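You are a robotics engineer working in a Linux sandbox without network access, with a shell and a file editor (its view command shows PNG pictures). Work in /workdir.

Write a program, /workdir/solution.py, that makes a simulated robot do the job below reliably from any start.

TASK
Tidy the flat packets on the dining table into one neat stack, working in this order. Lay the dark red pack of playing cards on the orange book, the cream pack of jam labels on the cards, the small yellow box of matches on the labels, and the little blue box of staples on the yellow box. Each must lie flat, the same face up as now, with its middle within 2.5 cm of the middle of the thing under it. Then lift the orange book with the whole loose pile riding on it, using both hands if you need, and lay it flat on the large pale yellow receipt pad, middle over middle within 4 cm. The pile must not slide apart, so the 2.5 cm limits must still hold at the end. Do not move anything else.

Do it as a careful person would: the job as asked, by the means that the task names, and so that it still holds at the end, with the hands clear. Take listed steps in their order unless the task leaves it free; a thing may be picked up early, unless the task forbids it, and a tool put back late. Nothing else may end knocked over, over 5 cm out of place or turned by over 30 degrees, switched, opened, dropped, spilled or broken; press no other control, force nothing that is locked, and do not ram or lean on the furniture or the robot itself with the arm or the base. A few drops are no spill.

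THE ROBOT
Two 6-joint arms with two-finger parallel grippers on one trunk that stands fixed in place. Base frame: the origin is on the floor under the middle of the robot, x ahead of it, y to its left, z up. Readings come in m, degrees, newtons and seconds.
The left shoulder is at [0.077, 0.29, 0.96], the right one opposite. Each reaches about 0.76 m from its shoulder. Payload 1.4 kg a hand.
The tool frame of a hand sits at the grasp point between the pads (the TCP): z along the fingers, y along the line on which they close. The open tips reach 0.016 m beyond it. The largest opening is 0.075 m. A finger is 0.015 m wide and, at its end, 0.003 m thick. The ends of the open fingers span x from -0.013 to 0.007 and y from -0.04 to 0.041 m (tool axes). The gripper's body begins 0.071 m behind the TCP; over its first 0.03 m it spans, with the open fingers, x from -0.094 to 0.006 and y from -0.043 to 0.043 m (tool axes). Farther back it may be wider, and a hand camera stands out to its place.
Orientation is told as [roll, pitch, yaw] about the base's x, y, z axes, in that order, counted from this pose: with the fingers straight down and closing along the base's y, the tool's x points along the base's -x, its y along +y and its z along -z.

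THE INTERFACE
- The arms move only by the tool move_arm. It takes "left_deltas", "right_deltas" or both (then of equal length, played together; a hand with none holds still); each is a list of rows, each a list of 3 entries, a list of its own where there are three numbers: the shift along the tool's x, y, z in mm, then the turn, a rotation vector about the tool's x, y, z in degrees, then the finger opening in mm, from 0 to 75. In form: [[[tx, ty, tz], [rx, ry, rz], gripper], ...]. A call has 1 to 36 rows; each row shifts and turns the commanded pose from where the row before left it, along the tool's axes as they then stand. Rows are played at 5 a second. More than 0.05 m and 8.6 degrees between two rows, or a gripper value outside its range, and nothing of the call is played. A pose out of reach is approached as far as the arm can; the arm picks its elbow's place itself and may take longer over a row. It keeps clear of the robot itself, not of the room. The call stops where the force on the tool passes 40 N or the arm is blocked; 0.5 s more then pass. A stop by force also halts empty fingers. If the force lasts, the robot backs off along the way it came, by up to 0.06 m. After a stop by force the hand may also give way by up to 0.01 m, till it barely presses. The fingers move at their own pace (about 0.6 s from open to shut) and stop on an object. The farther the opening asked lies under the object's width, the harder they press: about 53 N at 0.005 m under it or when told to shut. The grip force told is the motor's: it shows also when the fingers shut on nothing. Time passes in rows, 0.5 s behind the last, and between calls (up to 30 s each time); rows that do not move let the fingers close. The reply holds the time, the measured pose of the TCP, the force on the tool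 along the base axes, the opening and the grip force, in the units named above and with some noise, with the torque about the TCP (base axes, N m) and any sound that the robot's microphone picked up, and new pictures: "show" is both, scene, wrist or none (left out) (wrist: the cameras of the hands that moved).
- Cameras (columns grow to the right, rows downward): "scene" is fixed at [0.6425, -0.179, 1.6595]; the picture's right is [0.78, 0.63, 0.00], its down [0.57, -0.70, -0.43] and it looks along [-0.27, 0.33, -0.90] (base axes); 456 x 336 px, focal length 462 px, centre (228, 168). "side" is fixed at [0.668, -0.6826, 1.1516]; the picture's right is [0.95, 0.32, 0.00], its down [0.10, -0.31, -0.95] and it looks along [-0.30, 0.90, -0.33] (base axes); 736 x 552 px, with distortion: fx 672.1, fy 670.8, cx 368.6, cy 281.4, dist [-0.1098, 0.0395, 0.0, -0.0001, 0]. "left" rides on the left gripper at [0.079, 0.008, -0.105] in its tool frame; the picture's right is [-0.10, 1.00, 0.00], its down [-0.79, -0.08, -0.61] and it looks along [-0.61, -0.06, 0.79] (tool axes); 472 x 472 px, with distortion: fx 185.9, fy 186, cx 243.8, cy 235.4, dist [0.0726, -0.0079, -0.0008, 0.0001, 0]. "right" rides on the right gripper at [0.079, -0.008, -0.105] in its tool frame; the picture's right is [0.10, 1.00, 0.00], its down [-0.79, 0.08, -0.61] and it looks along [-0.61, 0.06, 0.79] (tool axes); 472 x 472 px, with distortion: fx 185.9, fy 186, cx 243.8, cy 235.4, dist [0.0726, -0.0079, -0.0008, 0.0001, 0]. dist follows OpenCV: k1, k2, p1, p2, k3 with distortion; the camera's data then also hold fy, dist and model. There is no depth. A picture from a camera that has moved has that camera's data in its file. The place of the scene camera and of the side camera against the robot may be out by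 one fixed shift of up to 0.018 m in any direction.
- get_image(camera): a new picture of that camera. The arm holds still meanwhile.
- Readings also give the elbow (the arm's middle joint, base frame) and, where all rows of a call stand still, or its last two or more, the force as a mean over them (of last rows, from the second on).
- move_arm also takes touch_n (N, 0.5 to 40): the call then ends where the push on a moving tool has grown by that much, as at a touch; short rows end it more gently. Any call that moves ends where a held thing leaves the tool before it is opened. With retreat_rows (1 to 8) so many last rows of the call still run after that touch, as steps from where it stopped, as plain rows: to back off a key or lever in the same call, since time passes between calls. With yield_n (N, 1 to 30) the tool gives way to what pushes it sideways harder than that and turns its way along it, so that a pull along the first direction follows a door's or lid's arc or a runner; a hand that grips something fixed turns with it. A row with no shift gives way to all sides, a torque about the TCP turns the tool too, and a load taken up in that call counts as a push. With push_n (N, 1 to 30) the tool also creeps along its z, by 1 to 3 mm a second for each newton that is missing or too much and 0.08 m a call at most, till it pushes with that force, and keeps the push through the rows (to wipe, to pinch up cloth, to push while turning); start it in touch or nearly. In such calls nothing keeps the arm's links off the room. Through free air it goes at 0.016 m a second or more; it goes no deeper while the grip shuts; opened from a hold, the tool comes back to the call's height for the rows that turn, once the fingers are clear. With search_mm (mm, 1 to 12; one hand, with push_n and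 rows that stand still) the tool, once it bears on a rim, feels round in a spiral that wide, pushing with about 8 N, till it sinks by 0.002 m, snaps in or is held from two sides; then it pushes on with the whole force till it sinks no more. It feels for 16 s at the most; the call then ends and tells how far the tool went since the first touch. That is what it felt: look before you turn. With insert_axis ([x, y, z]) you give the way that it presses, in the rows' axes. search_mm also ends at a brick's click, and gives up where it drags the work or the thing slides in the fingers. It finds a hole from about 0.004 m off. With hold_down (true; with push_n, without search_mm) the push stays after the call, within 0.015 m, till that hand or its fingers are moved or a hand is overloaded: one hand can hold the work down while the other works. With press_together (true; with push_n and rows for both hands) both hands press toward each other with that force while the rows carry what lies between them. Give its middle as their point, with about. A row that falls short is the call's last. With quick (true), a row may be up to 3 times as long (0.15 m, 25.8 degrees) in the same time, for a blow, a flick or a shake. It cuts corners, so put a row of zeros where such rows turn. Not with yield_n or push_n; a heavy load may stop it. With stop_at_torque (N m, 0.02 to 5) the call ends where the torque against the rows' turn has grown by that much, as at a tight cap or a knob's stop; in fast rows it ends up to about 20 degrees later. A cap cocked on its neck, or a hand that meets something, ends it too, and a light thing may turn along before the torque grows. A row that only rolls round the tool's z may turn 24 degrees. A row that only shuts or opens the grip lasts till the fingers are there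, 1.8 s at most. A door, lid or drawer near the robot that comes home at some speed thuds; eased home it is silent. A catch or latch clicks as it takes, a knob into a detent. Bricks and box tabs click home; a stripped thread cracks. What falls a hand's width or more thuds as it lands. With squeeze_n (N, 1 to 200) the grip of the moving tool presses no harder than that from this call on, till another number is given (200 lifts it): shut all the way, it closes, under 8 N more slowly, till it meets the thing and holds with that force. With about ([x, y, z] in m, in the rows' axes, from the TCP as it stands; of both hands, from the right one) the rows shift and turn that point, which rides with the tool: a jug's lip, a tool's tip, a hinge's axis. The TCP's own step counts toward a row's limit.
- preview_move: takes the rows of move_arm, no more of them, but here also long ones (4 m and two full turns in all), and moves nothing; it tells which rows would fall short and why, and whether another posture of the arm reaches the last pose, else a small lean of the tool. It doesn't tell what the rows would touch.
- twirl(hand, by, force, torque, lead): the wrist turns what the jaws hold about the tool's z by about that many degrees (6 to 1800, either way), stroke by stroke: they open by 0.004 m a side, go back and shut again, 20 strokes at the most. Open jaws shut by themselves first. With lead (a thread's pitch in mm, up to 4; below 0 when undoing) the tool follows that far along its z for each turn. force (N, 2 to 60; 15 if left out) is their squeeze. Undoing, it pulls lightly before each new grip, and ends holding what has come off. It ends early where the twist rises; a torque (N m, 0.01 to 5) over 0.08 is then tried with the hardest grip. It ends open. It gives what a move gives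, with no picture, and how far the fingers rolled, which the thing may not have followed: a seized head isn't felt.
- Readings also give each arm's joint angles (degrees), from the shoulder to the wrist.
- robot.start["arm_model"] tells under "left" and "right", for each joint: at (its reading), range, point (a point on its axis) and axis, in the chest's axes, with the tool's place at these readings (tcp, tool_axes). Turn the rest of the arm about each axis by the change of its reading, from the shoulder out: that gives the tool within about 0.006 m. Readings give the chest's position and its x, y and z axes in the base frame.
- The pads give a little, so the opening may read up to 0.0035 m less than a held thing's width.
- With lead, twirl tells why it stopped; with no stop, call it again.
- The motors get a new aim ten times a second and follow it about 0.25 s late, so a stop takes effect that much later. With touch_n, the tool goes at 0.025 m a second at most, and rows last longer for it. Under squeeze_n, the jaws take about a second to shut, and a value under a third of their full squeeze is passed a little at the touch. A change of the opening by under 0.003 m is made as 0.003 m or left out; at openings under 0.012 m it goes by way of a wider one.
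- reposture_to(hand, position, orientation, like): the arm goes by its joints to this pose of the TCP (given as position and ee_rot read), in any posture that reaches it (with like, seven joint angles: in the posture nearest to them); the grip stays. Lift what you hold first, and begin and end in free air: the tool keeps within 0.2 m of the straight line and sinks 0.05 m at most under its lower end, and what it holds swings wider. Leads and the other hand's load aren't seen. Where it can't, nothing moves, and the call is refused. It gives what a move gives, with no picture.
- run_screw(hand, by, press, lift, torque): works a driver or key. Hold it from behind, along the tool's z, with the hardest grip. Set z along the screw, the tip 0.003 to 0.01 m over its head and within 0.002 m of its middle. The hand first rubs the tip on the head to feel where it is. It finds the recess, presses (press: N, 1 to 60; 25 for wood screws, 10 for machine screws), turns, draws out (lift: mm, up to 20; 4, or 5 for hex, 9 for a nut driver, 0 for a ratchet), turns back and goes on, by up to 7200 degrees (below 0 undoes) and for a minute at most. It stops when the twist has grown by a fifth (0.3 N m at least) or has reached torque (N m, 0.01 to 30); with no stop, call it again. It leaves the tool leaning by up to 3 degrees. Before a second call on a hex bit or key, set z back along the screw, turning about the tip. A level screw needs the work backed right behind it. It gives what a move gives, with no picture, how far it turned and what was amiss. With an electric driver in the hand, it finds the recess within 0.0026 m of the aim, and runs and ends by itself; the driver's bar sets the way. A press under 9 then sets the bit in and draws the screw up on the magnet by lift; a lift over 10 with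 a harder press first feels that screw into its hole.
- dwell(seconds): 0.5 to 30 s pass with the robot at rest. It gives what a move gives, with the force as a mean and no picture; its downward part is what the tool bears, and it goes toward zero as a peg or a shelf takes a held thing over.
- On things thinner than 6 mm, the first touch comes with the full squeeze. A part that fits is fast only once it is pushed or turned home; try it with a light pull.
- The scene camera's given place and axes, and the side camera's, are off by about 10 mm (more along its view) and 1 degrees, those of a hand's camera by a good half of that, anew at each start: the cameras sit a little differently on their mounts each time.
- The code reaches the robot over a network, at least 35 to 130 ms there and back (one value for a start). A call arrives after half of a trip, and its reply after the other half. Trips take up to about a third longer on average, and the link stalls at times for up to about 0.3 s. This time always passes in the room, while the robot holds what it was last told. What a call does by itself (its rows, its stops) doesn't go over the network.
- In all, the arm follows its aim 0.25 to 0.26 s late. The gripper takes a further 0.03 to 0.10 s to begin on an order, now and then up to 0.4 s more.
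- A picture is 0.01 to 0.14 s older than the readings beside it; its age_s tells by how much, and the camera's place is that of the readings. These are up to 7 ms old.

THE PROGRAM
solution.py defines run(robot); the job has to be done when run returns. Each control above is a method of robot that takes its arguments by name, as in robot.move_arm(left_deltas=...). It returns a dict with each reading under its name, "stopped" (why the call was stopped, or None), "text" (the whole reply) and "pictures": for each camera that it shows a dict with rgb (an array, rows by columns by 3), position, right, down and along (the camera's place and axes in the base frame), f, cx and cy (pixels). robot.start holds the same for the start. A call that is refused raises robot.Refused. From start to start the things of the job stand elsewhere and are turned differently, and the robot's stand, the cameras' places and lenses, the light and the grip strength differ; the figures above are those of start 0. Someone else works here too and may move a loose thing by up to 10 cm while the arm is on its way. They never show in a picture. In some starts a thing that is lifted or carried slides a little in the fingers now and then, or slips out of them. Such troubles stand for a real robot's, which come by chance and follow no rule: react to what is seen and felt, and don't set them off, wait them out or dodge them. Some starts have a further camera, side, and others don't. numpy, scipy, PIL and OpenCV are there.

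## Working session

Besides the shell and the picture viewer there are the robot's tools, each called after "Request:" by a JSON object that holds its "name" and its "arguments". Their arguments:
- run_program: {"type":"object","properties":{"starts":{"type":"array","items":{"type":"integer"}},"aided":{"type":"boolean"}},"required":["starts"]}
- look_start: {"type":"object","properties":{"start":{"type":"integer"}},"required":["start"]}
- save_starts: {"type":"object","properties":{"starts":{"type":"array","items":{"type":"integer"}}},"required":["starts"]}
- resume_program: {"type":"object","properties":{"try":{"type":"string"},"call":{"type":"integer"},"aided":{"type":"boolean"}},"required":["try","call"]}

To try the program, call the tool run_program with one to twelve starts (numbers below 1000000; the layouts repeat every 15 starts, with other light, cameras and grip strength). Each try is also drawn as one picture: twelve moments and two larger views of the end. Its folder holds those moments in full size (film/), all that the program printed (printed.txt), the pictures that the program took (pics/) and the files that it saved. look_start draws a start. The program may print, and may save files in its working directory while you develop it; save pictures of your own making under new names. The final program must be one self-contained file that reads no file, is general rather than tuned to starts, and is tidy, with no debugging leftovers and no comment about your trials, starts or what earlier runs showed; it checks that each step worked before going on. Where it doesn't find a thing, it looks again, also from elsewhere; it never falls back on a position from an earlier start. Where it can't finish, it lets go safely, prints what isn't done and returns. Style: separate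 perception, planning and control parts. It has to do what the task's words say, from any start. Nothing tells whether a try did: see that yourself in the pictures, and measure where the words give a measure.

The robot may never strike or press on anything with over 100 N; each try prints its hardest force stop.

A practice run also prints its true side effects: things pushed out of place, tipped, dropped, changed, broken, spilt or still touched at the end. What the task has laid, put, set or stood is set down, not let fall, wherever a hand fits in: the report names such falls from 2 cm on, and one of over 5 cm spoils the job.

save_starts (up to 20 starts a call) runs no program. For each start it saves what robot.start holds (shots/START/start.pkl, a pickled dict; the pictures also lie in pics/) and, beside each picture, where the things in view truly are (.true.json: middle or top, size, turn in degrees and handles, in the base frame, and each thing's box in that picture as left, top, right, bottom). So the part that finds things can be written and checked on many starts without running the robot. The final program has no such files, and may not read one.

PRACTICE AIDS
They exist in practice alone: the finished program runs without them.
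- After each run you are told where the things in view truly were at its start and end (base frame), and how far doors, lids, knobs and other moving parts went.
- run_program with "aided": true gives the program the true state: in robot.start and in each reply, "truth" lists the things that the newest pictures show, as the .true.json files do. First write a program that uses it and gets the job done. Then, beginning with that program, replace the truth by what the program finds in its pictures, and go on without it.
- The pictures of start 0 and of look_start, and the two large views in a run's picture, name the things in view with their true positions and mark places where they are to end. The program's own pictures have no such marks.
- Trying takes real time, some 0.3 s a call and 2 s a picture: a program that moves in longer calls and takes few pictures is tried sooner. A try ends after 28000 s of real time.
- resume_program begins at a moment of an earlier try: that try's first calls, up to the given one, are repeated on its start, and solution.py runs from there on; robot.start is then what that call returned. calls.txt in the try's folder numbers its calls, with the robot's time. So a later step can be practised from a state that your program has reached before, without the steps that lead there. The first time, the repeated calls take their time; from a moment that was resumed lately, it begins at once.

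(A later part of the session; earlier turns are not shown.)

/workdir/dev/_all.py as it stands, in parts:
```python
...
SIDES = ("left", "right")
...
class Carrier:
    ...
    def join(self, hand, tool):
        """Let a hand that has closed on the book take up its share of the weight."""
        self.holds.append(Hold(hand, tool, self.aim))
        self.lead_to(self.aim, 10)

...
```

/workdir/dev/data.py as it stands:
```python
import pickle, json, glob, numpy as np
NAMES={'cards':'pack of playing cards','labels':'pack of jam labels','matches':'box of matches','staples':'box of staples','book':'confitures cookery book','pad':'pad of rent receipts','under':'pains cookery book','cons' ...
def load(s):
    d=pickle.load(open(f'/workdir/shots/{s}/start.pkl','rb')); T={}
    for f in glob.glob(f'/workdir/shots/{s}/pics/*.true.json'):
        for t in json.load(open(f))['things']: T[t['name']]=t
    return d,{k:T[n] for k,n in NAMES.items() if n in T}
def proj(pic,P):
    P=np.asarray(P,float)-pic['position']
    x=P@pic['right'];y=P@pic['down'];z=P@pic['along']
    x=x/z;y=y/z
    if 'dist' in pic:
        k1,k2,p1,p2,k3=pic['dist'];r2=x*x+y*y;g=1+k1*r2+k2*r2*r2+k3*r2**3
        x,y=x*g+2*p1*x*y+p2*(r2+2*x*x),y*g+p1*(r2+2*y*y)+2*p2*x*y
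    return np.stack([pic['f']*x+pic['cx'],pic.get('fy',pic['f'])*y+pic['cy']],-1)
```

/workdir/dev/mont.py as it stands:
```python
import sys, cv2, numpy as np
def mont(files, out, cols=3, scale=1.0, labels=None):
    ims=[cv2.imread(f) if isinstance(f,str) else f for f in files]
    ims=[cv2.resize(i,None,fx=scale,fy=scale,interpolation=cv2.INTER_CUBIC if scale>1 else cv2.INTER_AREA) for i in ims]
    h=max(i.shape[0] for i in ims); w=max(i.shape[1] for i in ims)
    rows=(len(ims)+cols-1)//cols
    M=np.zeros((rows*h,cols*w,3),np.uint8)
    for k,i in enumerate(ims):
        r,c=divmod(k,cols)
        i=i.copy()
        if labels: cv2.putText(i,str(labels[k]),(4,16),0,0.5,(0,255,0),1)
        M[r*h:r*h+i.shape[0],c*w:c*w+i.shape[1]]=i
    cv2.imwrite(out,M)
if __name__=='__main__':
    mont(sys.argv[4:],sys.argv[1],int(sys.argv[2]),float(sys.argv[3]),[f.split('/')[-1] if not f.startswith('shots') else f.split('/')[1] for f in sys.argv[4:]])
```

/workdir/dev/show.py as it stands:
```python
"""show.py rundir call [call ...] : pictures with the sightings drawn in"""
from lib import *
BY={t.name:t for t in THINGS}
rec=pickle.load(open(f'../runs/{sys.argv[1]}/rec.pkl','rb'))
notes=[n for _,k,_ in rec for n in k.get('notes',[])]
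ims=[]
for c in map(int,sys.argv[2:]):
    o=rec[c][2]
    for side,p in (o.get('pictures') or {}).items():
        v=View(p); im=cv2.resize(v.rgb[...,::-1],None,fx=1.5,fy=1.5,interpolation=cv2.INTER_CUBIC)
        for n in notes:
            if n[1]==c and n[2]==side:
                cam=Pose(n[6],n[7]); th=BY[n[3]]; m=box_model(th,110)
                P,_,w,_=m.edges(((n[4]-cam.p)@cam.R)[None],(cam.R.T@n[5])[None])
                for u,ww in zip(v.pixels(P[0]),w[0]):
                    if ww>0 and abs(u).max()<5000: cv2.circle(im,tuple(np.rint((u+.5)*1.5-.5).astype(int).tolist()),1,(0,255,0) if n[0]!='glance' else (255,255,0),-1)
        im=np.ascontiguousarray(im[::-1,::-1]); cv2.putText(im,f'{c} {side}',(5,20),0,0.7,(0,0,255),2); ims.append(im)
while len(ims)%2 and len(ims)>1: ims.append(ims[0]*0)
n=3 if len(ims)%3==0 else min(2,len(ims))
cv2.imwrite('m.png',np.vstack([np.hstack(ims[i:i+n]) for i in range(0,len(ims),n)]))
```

```bash
cd /workdir/runs/010_start0; cut -c1-260 log.txt
```

```text
[18] scene book [ 0.57  -0.039  0.808] -0 [0 1]; pad [0.643 0.182 0.829] 90 [3 2]; cream [0.639 0.181 0.803] 0 [-1  1]; binder [0.639 0.205 0.766] -0 ; lower [ 0.573 -0.009  0.77 ] -0 [3 1]; laptop [ 0.623 -0.455  0.765] -3 ; cards [0.428 0.176 0.758] 90 [2 2]
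[18] pick pack of playing cards right lean 35.0 width 0.06
[22]   sight r cards q 2.07 seen 1.00 [0.421 0.18  0.757] yaw 90 tilt 0.0 err [-4.9  6.1 -1.5] truetilt 0
[22]   gauge [ 7.395 -4.097  1.457]
[27]   sight r cards q 1.77 seen 1.00 [0.428 0.178 0.758] yaw 90 tilt 0.0 err [2.1 4.1 0.3] truetilt 0
[27]   gauge [ 0.339 -2.121 -0.308]
[43]   held r cards q 1.31 seen 0.67 [0.425 0.168 0.839] yaw 89 tilt 1.0 err [ 4.2 -6.6  2.7] truetilt 0
[43]   in hand [ 0.247 -8.419  2.107] 1.8942 0.0597
[43] lay pack of playing cards on orange book [ 0.57  -0.039  0.834] -0.0517
[46]   held r cards q 1.89 seen 0.69 [ 0.571 -0.036  0.875] yaw 2 tilt 2.9 err [ 8.4 -3.8 -0.5] truetilt 3
[46]   in hand [ 7.764  0.486 -1.061] 1.3546 0.0597
[46]   sight r book q 2.41 seen 0.59 [ 0.575 -0.044  0.808] yaw -0 tilt 0.0 err [ 5.  -4.  -0.1] truetilt 90
[46]   gauge [-4.67   5.096  0.132]
[48]   held r cards q 1.98 seen 0.67 [ 0.571 -0.038  0.849] yaw 0 tilt 0.6 err [ 4.6  1.6 -0.1] truetilt 1
[48]   in hand [ 0.408  0.484 -0.035] 0.3419 0.0597
[61]   sight r cards q 2.26 seen 1.00 [ 0.57  -0.039  0.833] yaw 0 tilt 0.0 err [ 3.8  1.6 -1.3] truetilt 0
[61] pick pack of jam labels right lean 30.0 width 0.06
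[65]   sight r labels q 2.29 seen 1.00 [ 0.389 -0.151  0.751] yaw 53 tilt 0.0 err [ 3.1  1.1 -2.7] truetilt 0
[65]   gauge [-2.188 -1.481  2.749]
[65]   glance r staples q 1.75 seen 0.88 [ 0.409 -0.005  0.756] yaw -62 tilt 0.0 err [ 2.5  4.9 -1.3] truetilt 0
[68]   sight r labels q 2.28 seen 1.00 [ 0.386 -0.151  0.754] yaw 53 tilt 0.0 err [-0.5  1.5 -0.3] truetilt 0
[68]   gauge [ 1.411 -1.882  0.336]
[84]   held r labels q 1.82 seen 0.75 [ 0.386 -0.154  0.836] yaw 53 tilt 0.8 err [ 2.2  1.5 -0.6] truetilt 1
[84]   in hand [ 0.2    0.616 -0.524] 0.4533 0.0591
[84] lay pack of jam labels on pack of playing cards [ 0.57  -0.039  0.846] 0.1156
[87]   held r labels q 1.97 seen 0.75 [ 0.569 -0.038  0.904] yaw 1 tilt 0.6 err [ 5.6 -0.8 -0.7] truetilt 1
[87]   in hand [ 0.051 -0.103  0.096] 0.2024 0.0591
[87]   sight r cards q 2.22 seen 0.79 [ 0.571 -0.041  0.834] yaw 0 tilt 0.0 err [ 4.8 -0.4 -0.2] truetilt 0
[87]   gauge [-0.999  1.968  0.201]
[92]   held r labels q 2.15 seen 0.75 [ 0.571 -0.039  0.865] yaw 0 tilt 0.6 err [ 5.5 -1.5  0.3] truetilt 0
[92]   in hand [-0.218 -0.017  0.018] 0.2307 0.0591
[103]   sight r labels q 2.40 seen 1.00 [ 0.569 -0.039  0.846] yaw 0 tilt 0.0 err [ 3.2  1.1 -0.3] truetilt 0
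[103] pick box of matches right lean 30.0 width 0.05
[107]   sight r matches q 2.15 seen 1.00 [0.386 0.077 0.76 ] yaw 86 tilt 0.0 err [-1.2  3.3 -0.4] truetilt 0
[107]   gauge [ 2.461 -1.38   0.438]
[110]   sight r matches q 2.12 seen 1.00 [0.387 0.076 0.76 ] yaw 85 tilt 0.0 err [ 0.4  2.3 -0.1] truetilt 0
[110]   gauge [ 0.8   -0.428  0.055]
[110]   glance r staples q 2.12 seen 0.68 [ 0.407 -0.009  0.756] yaw -61 tilt 0.0 err [ 1.4  1.  -1. ] truetilt 0
[123]   held r matches q 1.89 seen 0.64 [0.387 0.073 0.845] yaw 86 tilt 1.3 err [1.3 2.3 1.3] truetilt 1
[123]   in hand [-0.275  0.115  0.603] 0.6897 0.0491
[123] lay box of matches on pack of jam labels [ 0.569 -0.039  0.86 ] 0.1728
[125]   held r matches q 1.85 seen 0.67 [ 0.567 -0.035  0.916] yaw 0 tilt 1.1 err [ 9.3 -1.5 -1. ] truetilt 1
[125]   in hand [ 2.312  0.608 -1.019] 1.1285 0.0491
[125]   sight r labels q 2.40 seen 0.78 [ 0.571 -0.042  0.847] yaw 0 tilt 0.0 err [ 5.3 -2.3  0.6] truetilt 0
[125]   gauge [-2.1    3.398 -0.649]
[129]   held r matches q 1.84 seen 0.64 [ 0.566 -0.041  0.875] yaw 1 tilt 1.5 err [3.9 0.2 1. ] truetilt 1
[129]   in hand [-3.171 -0.822  1.647] 1.3013 0.0491
[143]   sight r matches q 2.10 seen 1.00 [ 0.571 -0.037  0.858] yaw 0 tilt 0.0 err [ 4.5  4.7 -2.3] truetilt 0
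[144] pick box of staples left lean 40.0 width 0.035
[148]   sight l staples q 1.90 seen 1.00 [ 0.409 -0.015  0.756] yaw -61 tilt 0.0 err [ 3.2 -5.4 -0.5] truetilt 0
[148]   gauge [-1.84   6.372  1.037]
[152]   sight l staples q 1.56 seen 1.00 [ 0.412 -0.015  0.756] yaw -61 tilt 0.0 err [ 5.7 -5.3 -1.4] truetilt 0
[152]   gauge [-4.343  6.283  1.879]
[167]   held l staples q 1.61 seen 0.53 [ 0.404 -0.002  0.845] yaw -59 tilt 2.1 err [-2.2  6.9  4. ] truetilt 2
[167]   in hand [-3.797  6.53   3.967] 2.1254 0.0346
[167] lay box of staples on box of matches [ 0.571 -0.037  0.878] -14.9477
[170]   held l staples q 1.79 seen 0.56 [ 0.571 -0.043  0.932] yaw -16 tilt 2.2 err [7.1 6.7 4.9] truetilt 2
[170]   in hand [ 1.982 -0.137 -0.077] 1.4396 0.0346
[170]   sight l matches q 2.02 seen 1.00 [ 0.568 -0.035  0.865] yaw 1 tilt 0.0 err [2.1 6.6 4.7] truetilt 0
[170]   gauge [ 2.402 -1.964 -4.73 ]
[174]   held l staples q 1.80 seen 0.61 [ 0.567 -0.035  0.893] yaw -12 tilt 2.1 err [5.8 6.5 0.5] truetilt 1
[174]   in hand [-2.507  1.891  0.67 ] 3.2664 0.0346
[183]   sight l staples q 2.16 seen 1.00 [ 0.571 -0.041  0.877] yaw -19 tilt 0.0 err [5.4 1.8 0.5] truetilt 0
[187]   sight l book q 2.00 seen 0.86 [ 0.573 -0.033  0.807] yaw 0 tilt 0.0 err [ 3.5  7.3 -0.9] truetilt 90
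[187]   gauge [-3.131 -6.205  0.901]
[187]   sight l pad q 2.13 seen 1.00 [0.642 0.181 0.83 ] yaw 90 tilt 0.0 err [2.2 0.9 0.6] truetilt 0
[187]   glance l cream q 2.12 seen 0.63 [0.637 0.18  0.806] yaw 0 tilt 0.0 err [-2.6  0.1  3.4] truetilt 90
[187]   glance l matches q 1.66 seen 0.71 [ 0.571 -0.043  0.859] yaw 0 tilt 0.0 err [ 5.2 -0.8 -1.5] truetilt 0
[187]   glance l staples q 1.91 seen 1.00 [ 0.57  -0.044  0.876] yaw -18 tilt 0.0 err [ 4.1 -0.6 -1.1] truetilt 0
[187] scene book [ 0.57  -0.039  0.808] 0 [0 1]; pad [0.642 0.181 0.829] 90 [2 1]; cream [0.637 0.18  0.803] 0 [-3  0]; binder [0.639 0.205 0.766] -0 ; lower [ 0.573 -0.009  0.77 ] -0 [3 1]; laptop [ 0.623 -0.455  0.765] -3 ; cards [ 0.57  -0.039  0.834] 0 [3 
[187] book plan rooms -2.8164 8.9041 headings [75.0, -59.00000000000001] yaw 0.0 offset [-0.024 -0.002  0.024]
[193]   sight l book q 1.32 seen 0.43 [ 0.569 -0.039  0.807] yaw -0 tilt 0.0 err [-1.5  0.8 -0.9] truetilt 90
[193]   gauge [1.832 0.343 0.911]
[199]   sight r book q 1.71 seen 0.59 [ 0.569 -0.044  0.808] yaw -1 tilt 0.0 err [-1.4 -3.8  0.3] truetilt 90
[199]   gauge [ 1.789  4.943 -0.274]
[201]   sight r book q 1.54 seen 0.76 [ 0.572 -0.033  0.809] yaw 0 tilt 0.0 err [1.8 7.  1.4] truetilt 90
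[201]   gauge [-1.487 -5.926 -1.351]
[218]    carry [ 0.573 -0.039  0.817] [-0.989 -0.622 -0.62 ] aim [ 0.567 -0.038  0.816] [0.84  0.618 0.376] [(0.0359, [3.0, 69.0, 99.0, -76.0, 18.0, 89.0])]
[219]    carry [ 0.573 -0.039  0.82 ] [-0.682  0.123 -0.519] aim [ 0.564 -0.038  0.822] [1.398 0.976 0.991] [(0.0359, [3.0, 69.0, 99.0, -76.0, 18.0, 90.0])]
[220]   watch l book q 1.26 seen 0.70 [ 0.571 -0.036  0.816] yaw 1 tilt 1.8 err [1.  1.2 1.8] truetilt 89
[220]   watch [-1.819  3.021 -3.9  ] [-1.659  0.779  1.073] believed [-0.682  0.123 -0.519]
[221]    carry [ 0.576 -0.036  0.839] [-0.899  0.146  1.035] aim [ 0.569 -0.04   0.842] [1.813 0.776 0.748] [(0.0359, [3.0, 66.0, 100.0, -76.0, 18.0, 93.0])]
[222]    carry [ 0.58  -0.037  0.857] [-0.555 -0.471  0.816] aim [ 0.575 -0.043  0.859] [2.302 0.685 0.232] [(0.0359, [3.0, 64.0, 100.0, -76.0, 18.0, 94.0])]
[223]   watch l book q 1.48 seen 0.86 [ 0.586 -0.038  0.854] yaw 3 tilt 2.0 err [ 8.  -0.8 -1.6] truetilt 90
[223]   watch [ 5.788 -0.356 -3.065] [ 1.961 -0.289  3.454] believed [-0.555 -0.471  0.816]
[224]    carry [ 0.587 -0.038  0.898] [ 1.105 -0.979  2.278] aim [ 0.58  -0.044  0.898] [ 1.048  0.83  -1.963] [(0.0359, [3.0, 54.0, 105.0, -69.0, 20.0, 91.0])]
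[225]    carry [ 0.59  -0.04   0.894] [ 0.495 -0.576  1.288] aim [ 0.583 -0.045  0.892] [ 0.361  1.413 -3.342] [(0.0359, [3.0, 54.0, 105.0, -67.0, 21.0, 89.0])]
[226]   watch l book q 1.50 seen 0.87 [ 0.587 -0.039  0.896] yaw 0 tilt 0.6 err [5.3 1.  0.4] truetilt 91
[226]   watch [-2.611  0.974  1.918] [ 0.283 -0.49   0.124] believed [ 0.495 -0.576  1.288]
[228]   watch l book q 1.61 seen 0.97 [ 0.587 -0.042  0.899] yaw -0 tilt 2.1 err [ 5.  -1.5  3.3] truetilt 91
[228]   watch [-0.321 -2.569  2.895] [-2.024 -0.384 -0.386] believed [ 0.283 -0.49   0.124]
[235]   watch l book q 1.60 seen 0.78 [ 0.584 -0.04   0.9  ] yaw -2 tilt 1.9 err [1.9 0.4 4.2] truetilt 90
[235]   watch [-3.486  1.783  1.739] [-1.841 -0.577 -1.826] believed [-2.106 -0.1   -0.525]
[236]   watch r book q 1.45 seen 0.78 [ 0.584 -0.04   0.899] yaw 0 tilt 1.6 err [ 1.6 -0.2  2.7] truetilt 90
[236]   watch [-0.713 -1.609 -1.231] [-1.437 -0.64   0.252] believed [-1.949 -0.37  -1.72 ]
[237]    carry [ 0.59  -0.006  0.901] [-1.595 -0.897  0.015] aim [ 0.59  -0.008  0.89 ] [ 0.505  1.481 -3.362] [(0.0359, [8.0, 54.0, 103.0, -65.0, 26.0, 89.0]), (0.0359, [11.0, 57.0, 105.0, -74.0, 42.0, 95.0])]
[238]    carry [0.596 0.033 0.898] [-0.837 -1.106  0.09 ] aim [0.597 0.031 0.884] [ 1.095  1.869 -3.306] [(0.0359, [12.0, 57.0, 98.0, -65.0, 30.0, 91.0]), (0.0359, [6.0, 58.0, 105.0, -73.0, 37.0, 94.0])]
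[239]    carry [0.604 0.071 0.894] [-0.173 -0.869  0.166] aim [0.606 0.068 0.878] [ 1.537  2.489 -3.333] [(0.0359, [16.0, 61.0, 92.0, -64.0, 34.0, 93.0]), (0.0359, [1.0, 58.0, 103.0, -72.0, 32.0, 93.0])]
[240]   watch l book q 1.58 seen 0.82 [0.606 0.073 0.894] yaw -1 tilt 1.4 err [2.6 2.4 2.6] truetilt 90
[240]   watch [ 1.375  2.957 -0.46 ] [-1.11  -0.829 -0.982] believed [-0.379 -0.914  0.101]
[241]   watch r book q 1.53 seen 0.77 [0.605 0.071 0.894] yaw 1 tilt 0.7 err [ 1.7 -0.2  2.8] truetilt 90
[241]   watch [-1.784 -3.313  0.805] [-0.581 -0.297  0.71 ] believed [-1.302 -0.773 -0.967]
[242]    carry [0.609 0.107 0.891] [-0.394  0.043  0.653] aim [0.61  0.104 0.878] [ 1.547  2.494 -3.344] [(0.0359, [20.0, 64.0, 86.0, -61.0, 38.0, 93.0]), (0.0359, [-4.0, 59.0, 102.0, -70.0, 27.0, 93.0])]
[243]    carry [0.614 0.142 0.895] [-0.158 -0.147  0.349] aim [0.614 0.14  0.88 ] [ 1.604  2.456 -3.453] [(0.0359, [24.0, 66.0, 80.0, -57.0, 42.0, 93.0]), (0.0359, [-8.0, 60.0, 99.0, -68.0, 23.0, 92.0])]
[244]    carry [0.619 0.179 0.894] [ 0.016 -0.134  0.146] aim [0.619 0.177 0.878] [ 1.634  2.484 -3.519] [(0.0359, [27.0, 70.0, 72.0, -53.0, 46.0, 93.0]), (0.0359, [-12.0, 61.0, 95.0, -65.0, 18.0, 92.0])]
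[245]   watch l book q 1.47 seen 0.81 [0.621 0.182 0.892] yaw -2 tilt 0.7 err [3.9 2.4 0. ] truetilt 90
[245]   watch [ 2.134  3.209 -1.906] [-0.452 -0.563 -1.823] believed [-0.025 -0.192  0.094]
[246]   watch r book q 1.41 seen 0.77 [0.62  0.182 0.896] yaw -1 tilt 0.6 err [3.  2.2 4.2] truetilt 90
[246]   watch [-1.821 -0.6    4.111] [ 0.006 -0.629 -0.813] believed [-0.502 -0.651 -1.915]
[247]    carry [0.617 0.181 0.863] [-0.412  0.496 -0.605] aim [0.617 0.173 0.847] [ 1.613  2.801 -3.12 ] [(0.0359, [27.0, 74.0, 71.0, -55.0, 46.0, 94.0]), (0.0359, [-12.0, 66.0, 94.0, -69.0, 19.0, 93.0])]
[248]    carry [0.618 0.18  0.864] [-0.335  0.347 -0.406] aim [0.618 0.171 0.849] [ 1.802  2.581 -2.833] [(0.0359, [27.0, 74.0, 70.0, -55.0, 45.0, 94.0]), (0.0359, [-12.0, 66.0, 94.0, -69.0, 19.0, 93.0])]
[249]   watch l book q 1.48 seen 0.82 [0.62  0.181 0.86 ] yaw -2 tilt 0.8 err [6.  1.1 0.6] truetilt 89
[249]   watch [ 1.261  0.713 -4.045] [-0.763  0.04  -2.249] believed [-0.42   0.171 -0.418]
[250]   watch r book q 1.41 seen 0.78 [0.619 0.182 0.863] yaw -1 tilt 0.3 err [4.9 1.7 4.3] truetilt 89
[250]   watch [-1.178  0.675  3.962] [-0.24   0.171 -1.074] believed [-0.814 -0.006 -2.182]
[279]   sight l book q 2.13 seen 0.86 [0.608 0.184 0.853] yaw -2 tilt 0.0 err [-0.2 -0.3 -0.4] truetilt 90
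[279]   glance l staples q 1.80 seen 0.88 [0.608 0.172 0.921] yaw -21 tilt 0.0 err [ 4.3  0.5 -1.7] truetilt 0
[279] scene book [0.608 0.184 0.853] -2 [0 0]; pad [0.642 0.181 0.829] 90 [3 1]; cream [0.637 0.18  0.803] 0 [-3  0]; binder [0.639 0.205 0.766] -0 ; lower [ 0.573 -0.009  0.77 ] -0 [3 1]; laptop [ 0.623 -0.455  0.765] -3 ; cards [0.617 0.182 0.879] -1 [12  2]
[279] pick box of staples left lean 35.0 width 0.035
[283]   sight l staples q 2.15 seen 1.00 [0.608 0.174 0.924] yaw -21 tilt 0.0 err [4.  2.9 0.7] truetilt 0
[283]   gauge [ 0.278 -2.401 -1.198]
[289]   sight l staples q 2.13 seen 1.00 [0.606 0.17  0.923] yaw -20 tilt 0.0 err [ 2.4 -0.7 -0.5] truetilt 0
[289]   gauge [ 1.912  1.187 -0.031]
[303]   held l staples q 2.00 seen 0.60 [0.607 0.171 1.003] yaw -20 tilt 2.5 err [ 5.  -1.1  1. ] truetilt 3
[303]   in hand [ 0.121 -0.449 -2.597] 0.9027 0.034
[303] lay box of staples on box of matches [0.618 0.178 0.923] -1.1006
[305]   held l staples q 1.96 seen 0.60 [0.617 0.181 0.979] yaw -2 tilt 1.8 err [6.  0.1 0.4] truetilt 2
[305]   in hand [ 0.057  0.01  -0.277] 0.7255 0.034
[305]   sight l matches q 2.29 seen 1.00 [0.611 0.173 0.906] yaw -2 tilt 0.0 err [ 6.8 -0.5  0.6] truetilt 0
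[305]   gauge [ 7.5    4.81  -0.575]
[310]   held l staples q 1.98 seen 0.60 [0.614 0.178 0.934] yaw 1 tilt 1.7 err [ 7.6  4.7 -0.2] truetilt 1
[310]   in hand [-0.469  0.37   0.373] 1.2911 0.034
[324]   sight l staples q 2.19 seen 1.00 [0.624 0.179 0.923] yaw -2 tilt 0.0 err [14.3  6.6 -0.1] truetilt 0
```

View /workdir/runs/010_start0/film.png

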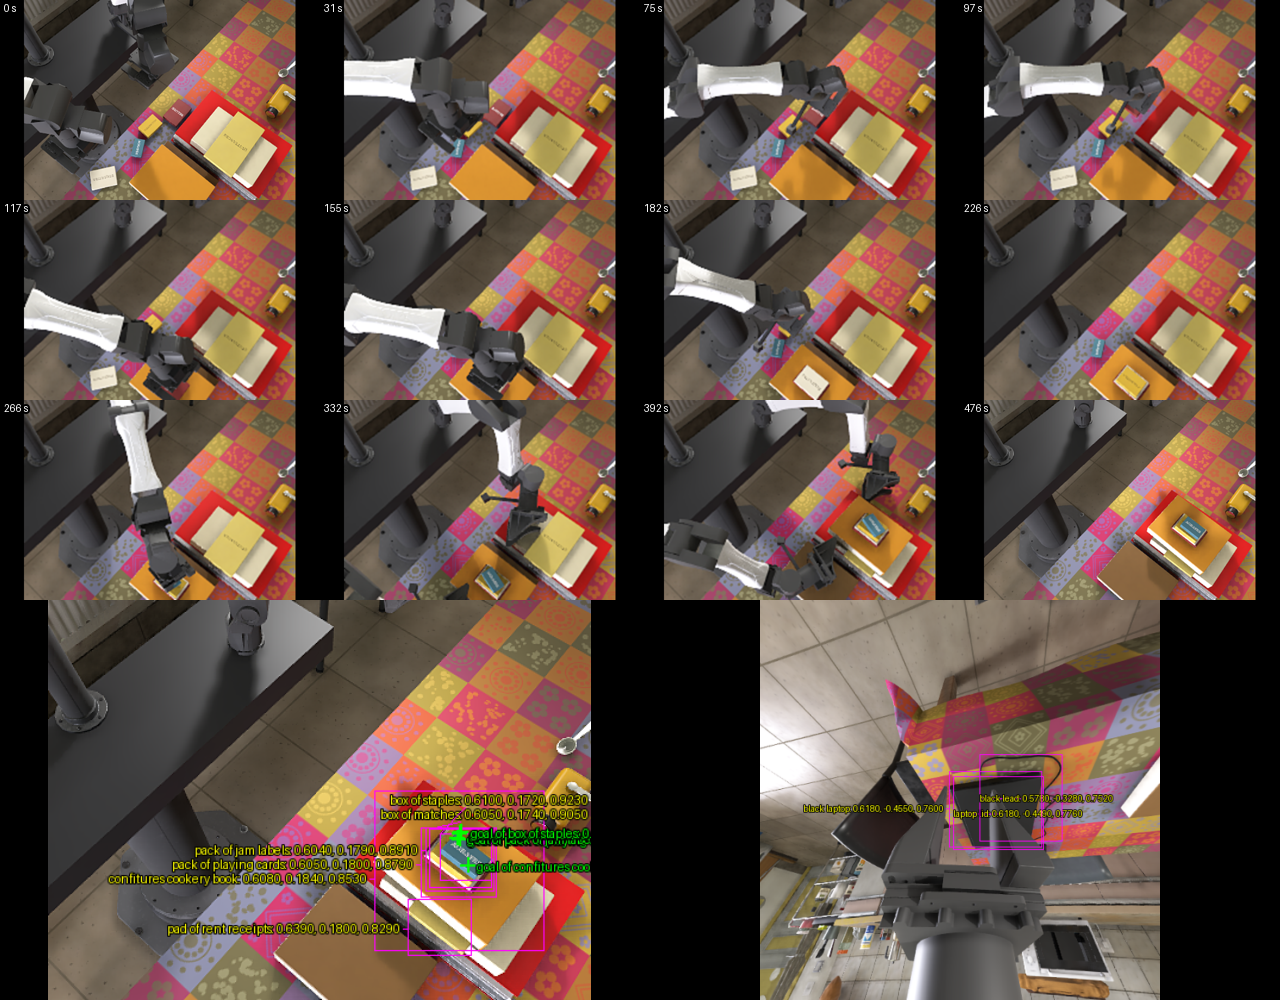

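```bash
cd /workdir/dev; cat > cr.py <<'E'
from lib import *
rec=pickle.load(open(f'../runs/{sys.argv[1]}/rec.pkl','rb'))
a,b=map(int,sys.argv[2:4]); name=sys.argv[4] if len(sys.argv)>4 else 'confitures cookery book'
for i in range(a,min(b+1,len(rec)-1)):
    n,k,o=rec[i]
    side=''.join(s[0] for s in SIDES if k.get(s+'_deltas')); rows=k.get('right_deltas') or k.get('left_deltas')
    bk={t['name']:t for t in o.get('truth') or []}.get(name)
    print(i,side,len(rows),*[f"| {s[0]} {np.array(o[s+'_position'])} {o[s+'_ee_rot']} Fz {o[s+'_ft_force'][2]} op {o[s+'_opening']}" for s in SIDES if s[0] in side or len(sys.argv)<=4], ('T',bk['centre'],bk.get('tilt')) if bk else '','pic' if o.get('pictures') else '')
E
OMP_NUM_THREADS=1 python3 cr.py 010_start0 249 279; OMP_NUM_THREADS=1 python3 show.py 010_start0 43 148 152 193 228 246
```

```text
249 l 1 | l [0.572 0.235 0.856] [-89.5, 4.0, 31.2] Fz -5.1 op 0.0359 | r [0.551 0.117 0.872] [90.4, 3.2, -18.1] Fz -1.1 op 0.0359 ('T', [0.614, 0.18, 0.859], 89) pic
250 r 1 | l [0.572 0.235 0.856] [-89.5, 4.0, 31.2] Fz -5.0 op 0.0359 | r [0.551 0.117 0.872] [90.4, 3.2, -18.1] Fz -1.0 op 0.0359 ('T', [0.614, 0.18, 0.859], 89) pic
251 lr 5 | l [0.572 0.234 0.852] [-89.5, 3.5, 31.2] Fz -0.3 op 0.0359 | r [0.552 0.115 0.867] [90.8, 2.8, -18.1] Fz 0.9 op 0.0359 ('T', [0.614, 0.18, 0.855], 89) 
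252 lr 12 | l [0.572 0.234 0.851] [-89.5, 3.6, 31.2] Fz 0.3 op 0.0359 | r [0.55  0.117 0.866] [90.8, 2.8, -18.0] Fz -2.1 op 0.0359 ('T', [0.614, 0.18, 0.855], 90) 
253 lr 1 | l [0.572 0.235 0.852] [-89.5, 3.6, 31.2] Fz 0.4 op 0.0359 | r [0.549 0.118 0.866] [90.8, 2.8, -18.0] Fz -0.7 op 0.0359 ('T', [0.614, 0.18, 0.855], 90) 
254 l 1 | l [0.572 0.235 0.855] [-89.6, 3.6, 31.0] Fz 1.5 op 0.0429 | r [0.549 0.118 0.866] [90.7, 3.3, -18.0] Fz -0.8 op 0.0359 ('T', [0.614, 0.179, 0.855], 89) 
255 l 1 | l [0.572 0.235 0.855] [-89.6, 3.6, 31.0] Fz 1.1 op 0.0429 | r [0.549 0.118 0.866] [90.7, 3.3, -18.0] Fz -1.4 op 0.0359 ('T', [0.614, 0.179, 0.855], 89) 
256 l 2 | l [0.571 0.237 0.855] [-89.7, 3.3, 31.2] Fz -0.7 op 0.0427 | r [0.549 0.118 0.866] [90.7, 3.3, -18.0] Fz -1.9 op 0.0359 ('T', [0.614, 0.18, 0.855], 89) 
257 l 3 | l [0.556 0.256 0.85 ] [-89.7, 4.0, 31.3] Fz -2.0 op 0.0429 | r [0.549 0.118 0.865] [90.7, 2.5, -18.0] Fz -1.9 op 0.0359 ('T', [0.613, 0.18, 0.854], 90) 
258 l 1 | l [0.555 0.261 0.85 ] [-89.6, 4.1, 31.3] Fz -4.6 op 0.0429 | r [0.549 0.118 0.864] [90.7, 2.5, -18.0] Fz -0.7 op 0.0359 ('T', [0.613, 0.18, 0.854], 90) 
259 l 2 | l [0.551 0.266 0.854] [-89.5, 4.5, 31.3] Fz -5.2 op 0.0429 | r [0.549 0.118 0.864] [90.7, 2.5, -18.0] Fz -2.1 op 0.0359 ('T', [0.613, 0.18, 0.854], 90) 
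260 l 2 | l [0.546 0.274 0.856] [-89.7, 4.6, 30.8] Fz -3.4 op 0.0432 | r [0.549 0.118 0.865] [90.8, 3.3, -18.0] Fz -1.4 op 0.0359 ('T', [0.613, 0.181, 0.855], 89) 
261 r 1 | l [0.546 0.276 0.856] [-89.7, 4.6, 31.1] Fz -3.7 op 0.0432 | r [0.549 0.118 0.867] [91.1, 2.9, -17.9] Fz -1.0 op 0.0429 ('T', [0.612, 0.182, 0.854], 90) 
262 r 1 | l [0.546 0.277 0.856] [-89.7, 4.6, 31.2] Fz -3.9 op 0.0432 | r [0.549 0.118 0.867] [91.1, 2.9, -17.9] Fz -0.1 op 0.0429 ('T', [0.612, 0.182, 0.854], 90) 
263 r 2 | l [0.546 0.277 0.855] [-89.7, 4.7, 31.2] Fz -3.9 op 0.0432 | r [0.545 0.111 0.863] [91.1, 2.9, -18.2] Fz -2.2 op 0.0429 ('T', [0.612, 0.183, 0.854], 90) 
264 r 2 | l [0.546 0.277 0.856] [-89.7, 4.7, 31.2] Fz -2.5 op 0.0432 | r [0.542 0.099 0.861] [90.3, 3.7, -18.1] Fz -5.7 op 0.0429 ('T', [0.612, 0.183, 0.854], 90) 
265 r 2 | l [0.546 0.277 0.855] [-89.7, 4.7, 31.2] Fz -2.7 op 0.0432 | r [0.54  0.09  0.865] [90.1, 3.9, -18.1] Fz -4.3 op 0.0429 ('T', [0.612, 0.183, 0.854], 90) 
266 r 2 | l [0.546 0.277 0.855] [-89.7, 4.7, 31.2] Fz -3.7 op 0.0432 | r [0.536 0.079 0.866] [91.0, 2.7, -17.8] Fz -5.4 op 0.0429 ('T', [0.612, 0.183, 0.854], 90) 
267 r 2 | l [0.546 0.277 0.855] [-89.7, 4.7, 31.2] Fz -3.7 op 0.0432 | r [0.533 0.072 0.866] [91.0, 2.7, -17.8] Fz -4.0 op 0.0429 ('T', [0.612, 0.183, 0.854], 90) 
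268 r 4 | l [0.545 0.278 0.855] [-89.7, 4.7, 31.2] Fz -4.3 op 0.0432 | r [0.53  0.067 0.899] [91.7, 1.9, -17.7] Fz -3.6 op 0.0429 ('T', [0.611, 0.183, 0.854], 90) 
269 r 4 | l [0.546 0.278 0.855] [-89.7, 4.7, 31.2] Fz -3.7 op 0.0432 | r [0.529 0.061 0.925] [91.4, 2.2, -17.8] Fz -5.1 op 0.0429 ('T', [0.611, 0.183, 0.854], 90) 
270 l 4 | l [0.544 0.287 0.89 ] [-90.1, 3.9, 31.5] Fz -2.6 op 0.0429 | r [0.529 0.061 0.925] [91.4, 2.2, -17.8] Fz -3.0 op 0.0429 ('T', [0.608, 0.184, 0.853], 90) 
271 l 4 | l [0.542 0.284 0.917] [-90.2, 3.7, 30.9] Fz -5.3 op 0.0429 | r [0.53  0.061 0.925] [91.4, 2.2, -17.8] Fz -3.1 op 0.0429 ('T', [0.608, 0.184, 0.853], 90) 
272 r 36 | l [0.542 0.285 0.917] [-90.1, 3.8, 30.9] Fz -2.5 op 0.0429 | r [ 0.399 -0.449  0.952] [13.1, -23.6, -31.5] Fz 0.2 op 0.0429 ('T', [0.608, 0.184, 0.853], 90) 
273 r 7 | l [0.542 0.284 0.917] [-90.1, 3.8, 30.9] Fz -2.7 op 0.0429 | r [ 0.271 -0.472  0.979] [1.5, -11.6, -23.5] Fz 0.2 op 0.0429 ('T', [0.608, 0.184, 0.853], 90) 
274 l 1 | l [0.542 0.285 0.916] [-90.1, 4.1, 31.0] Fz -2.9 op 0.0748 | r [ 0.271 -0.472  0.979] [1.5, -11.6, -23.5] Fz 1.6 op 0.0429 ('T', [0.608, 0.184, 0.853], 90) 
275 l 1 | l [0.542 0.285 0.916] [-90.1, 4.1, 31.0] Fz -2.3 op 0.0748 | r [ 0.271 -0.472  0.979] [1.5, -11.6, -23.5] Fz 1.5 op 0.0429 ('T', [0.608, 0.184, 0.853], 90) 
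276 l 5 | l [0.544 0.285 0.986] [-90.1, 4.2, 30.9] Fz -4.1 op 0.0748 | r [ 0.271 -0.472  0.979] [1.5, -11.6, -23.5] Fz 1.0 op 0.0429 ('T', [0.608, 0.184, 0.853], 90) 
277 l 36 | l [0.483 0.088 1.002] [-12.3, -31.9, 13.5] Fz -1.0 op 0.0748 | r [ 0.27  -0.472  0.979] [1.5, -11.5, -23.5] Fz 0.0 op 0.0429 ('T', [0.608, 0.184, 0.853], 90) 
278 l 3 | l [0.455 0.097 1.017] [0.3, -32.5, 2.3] Fz -4.3 op 0.0748 | r [ 0.27  -0.472  0.979] [1.5, -11.5, -23.5] Fz 0.2 op 0.0429 ('T', [0.608, 0.184, 0.853], 90) 
279 l 1 | l [0.455 0.097 1.017] [0.3, -32.5, 2.3] Fz -2.8 op 0.0748 | r [ 0.27  -0.472  0.979] [1.5, -11.5, -23.6] Fz 1.4 op 0.0429 ('T', [0.608, 0.184, 0.853], 90) pic
```

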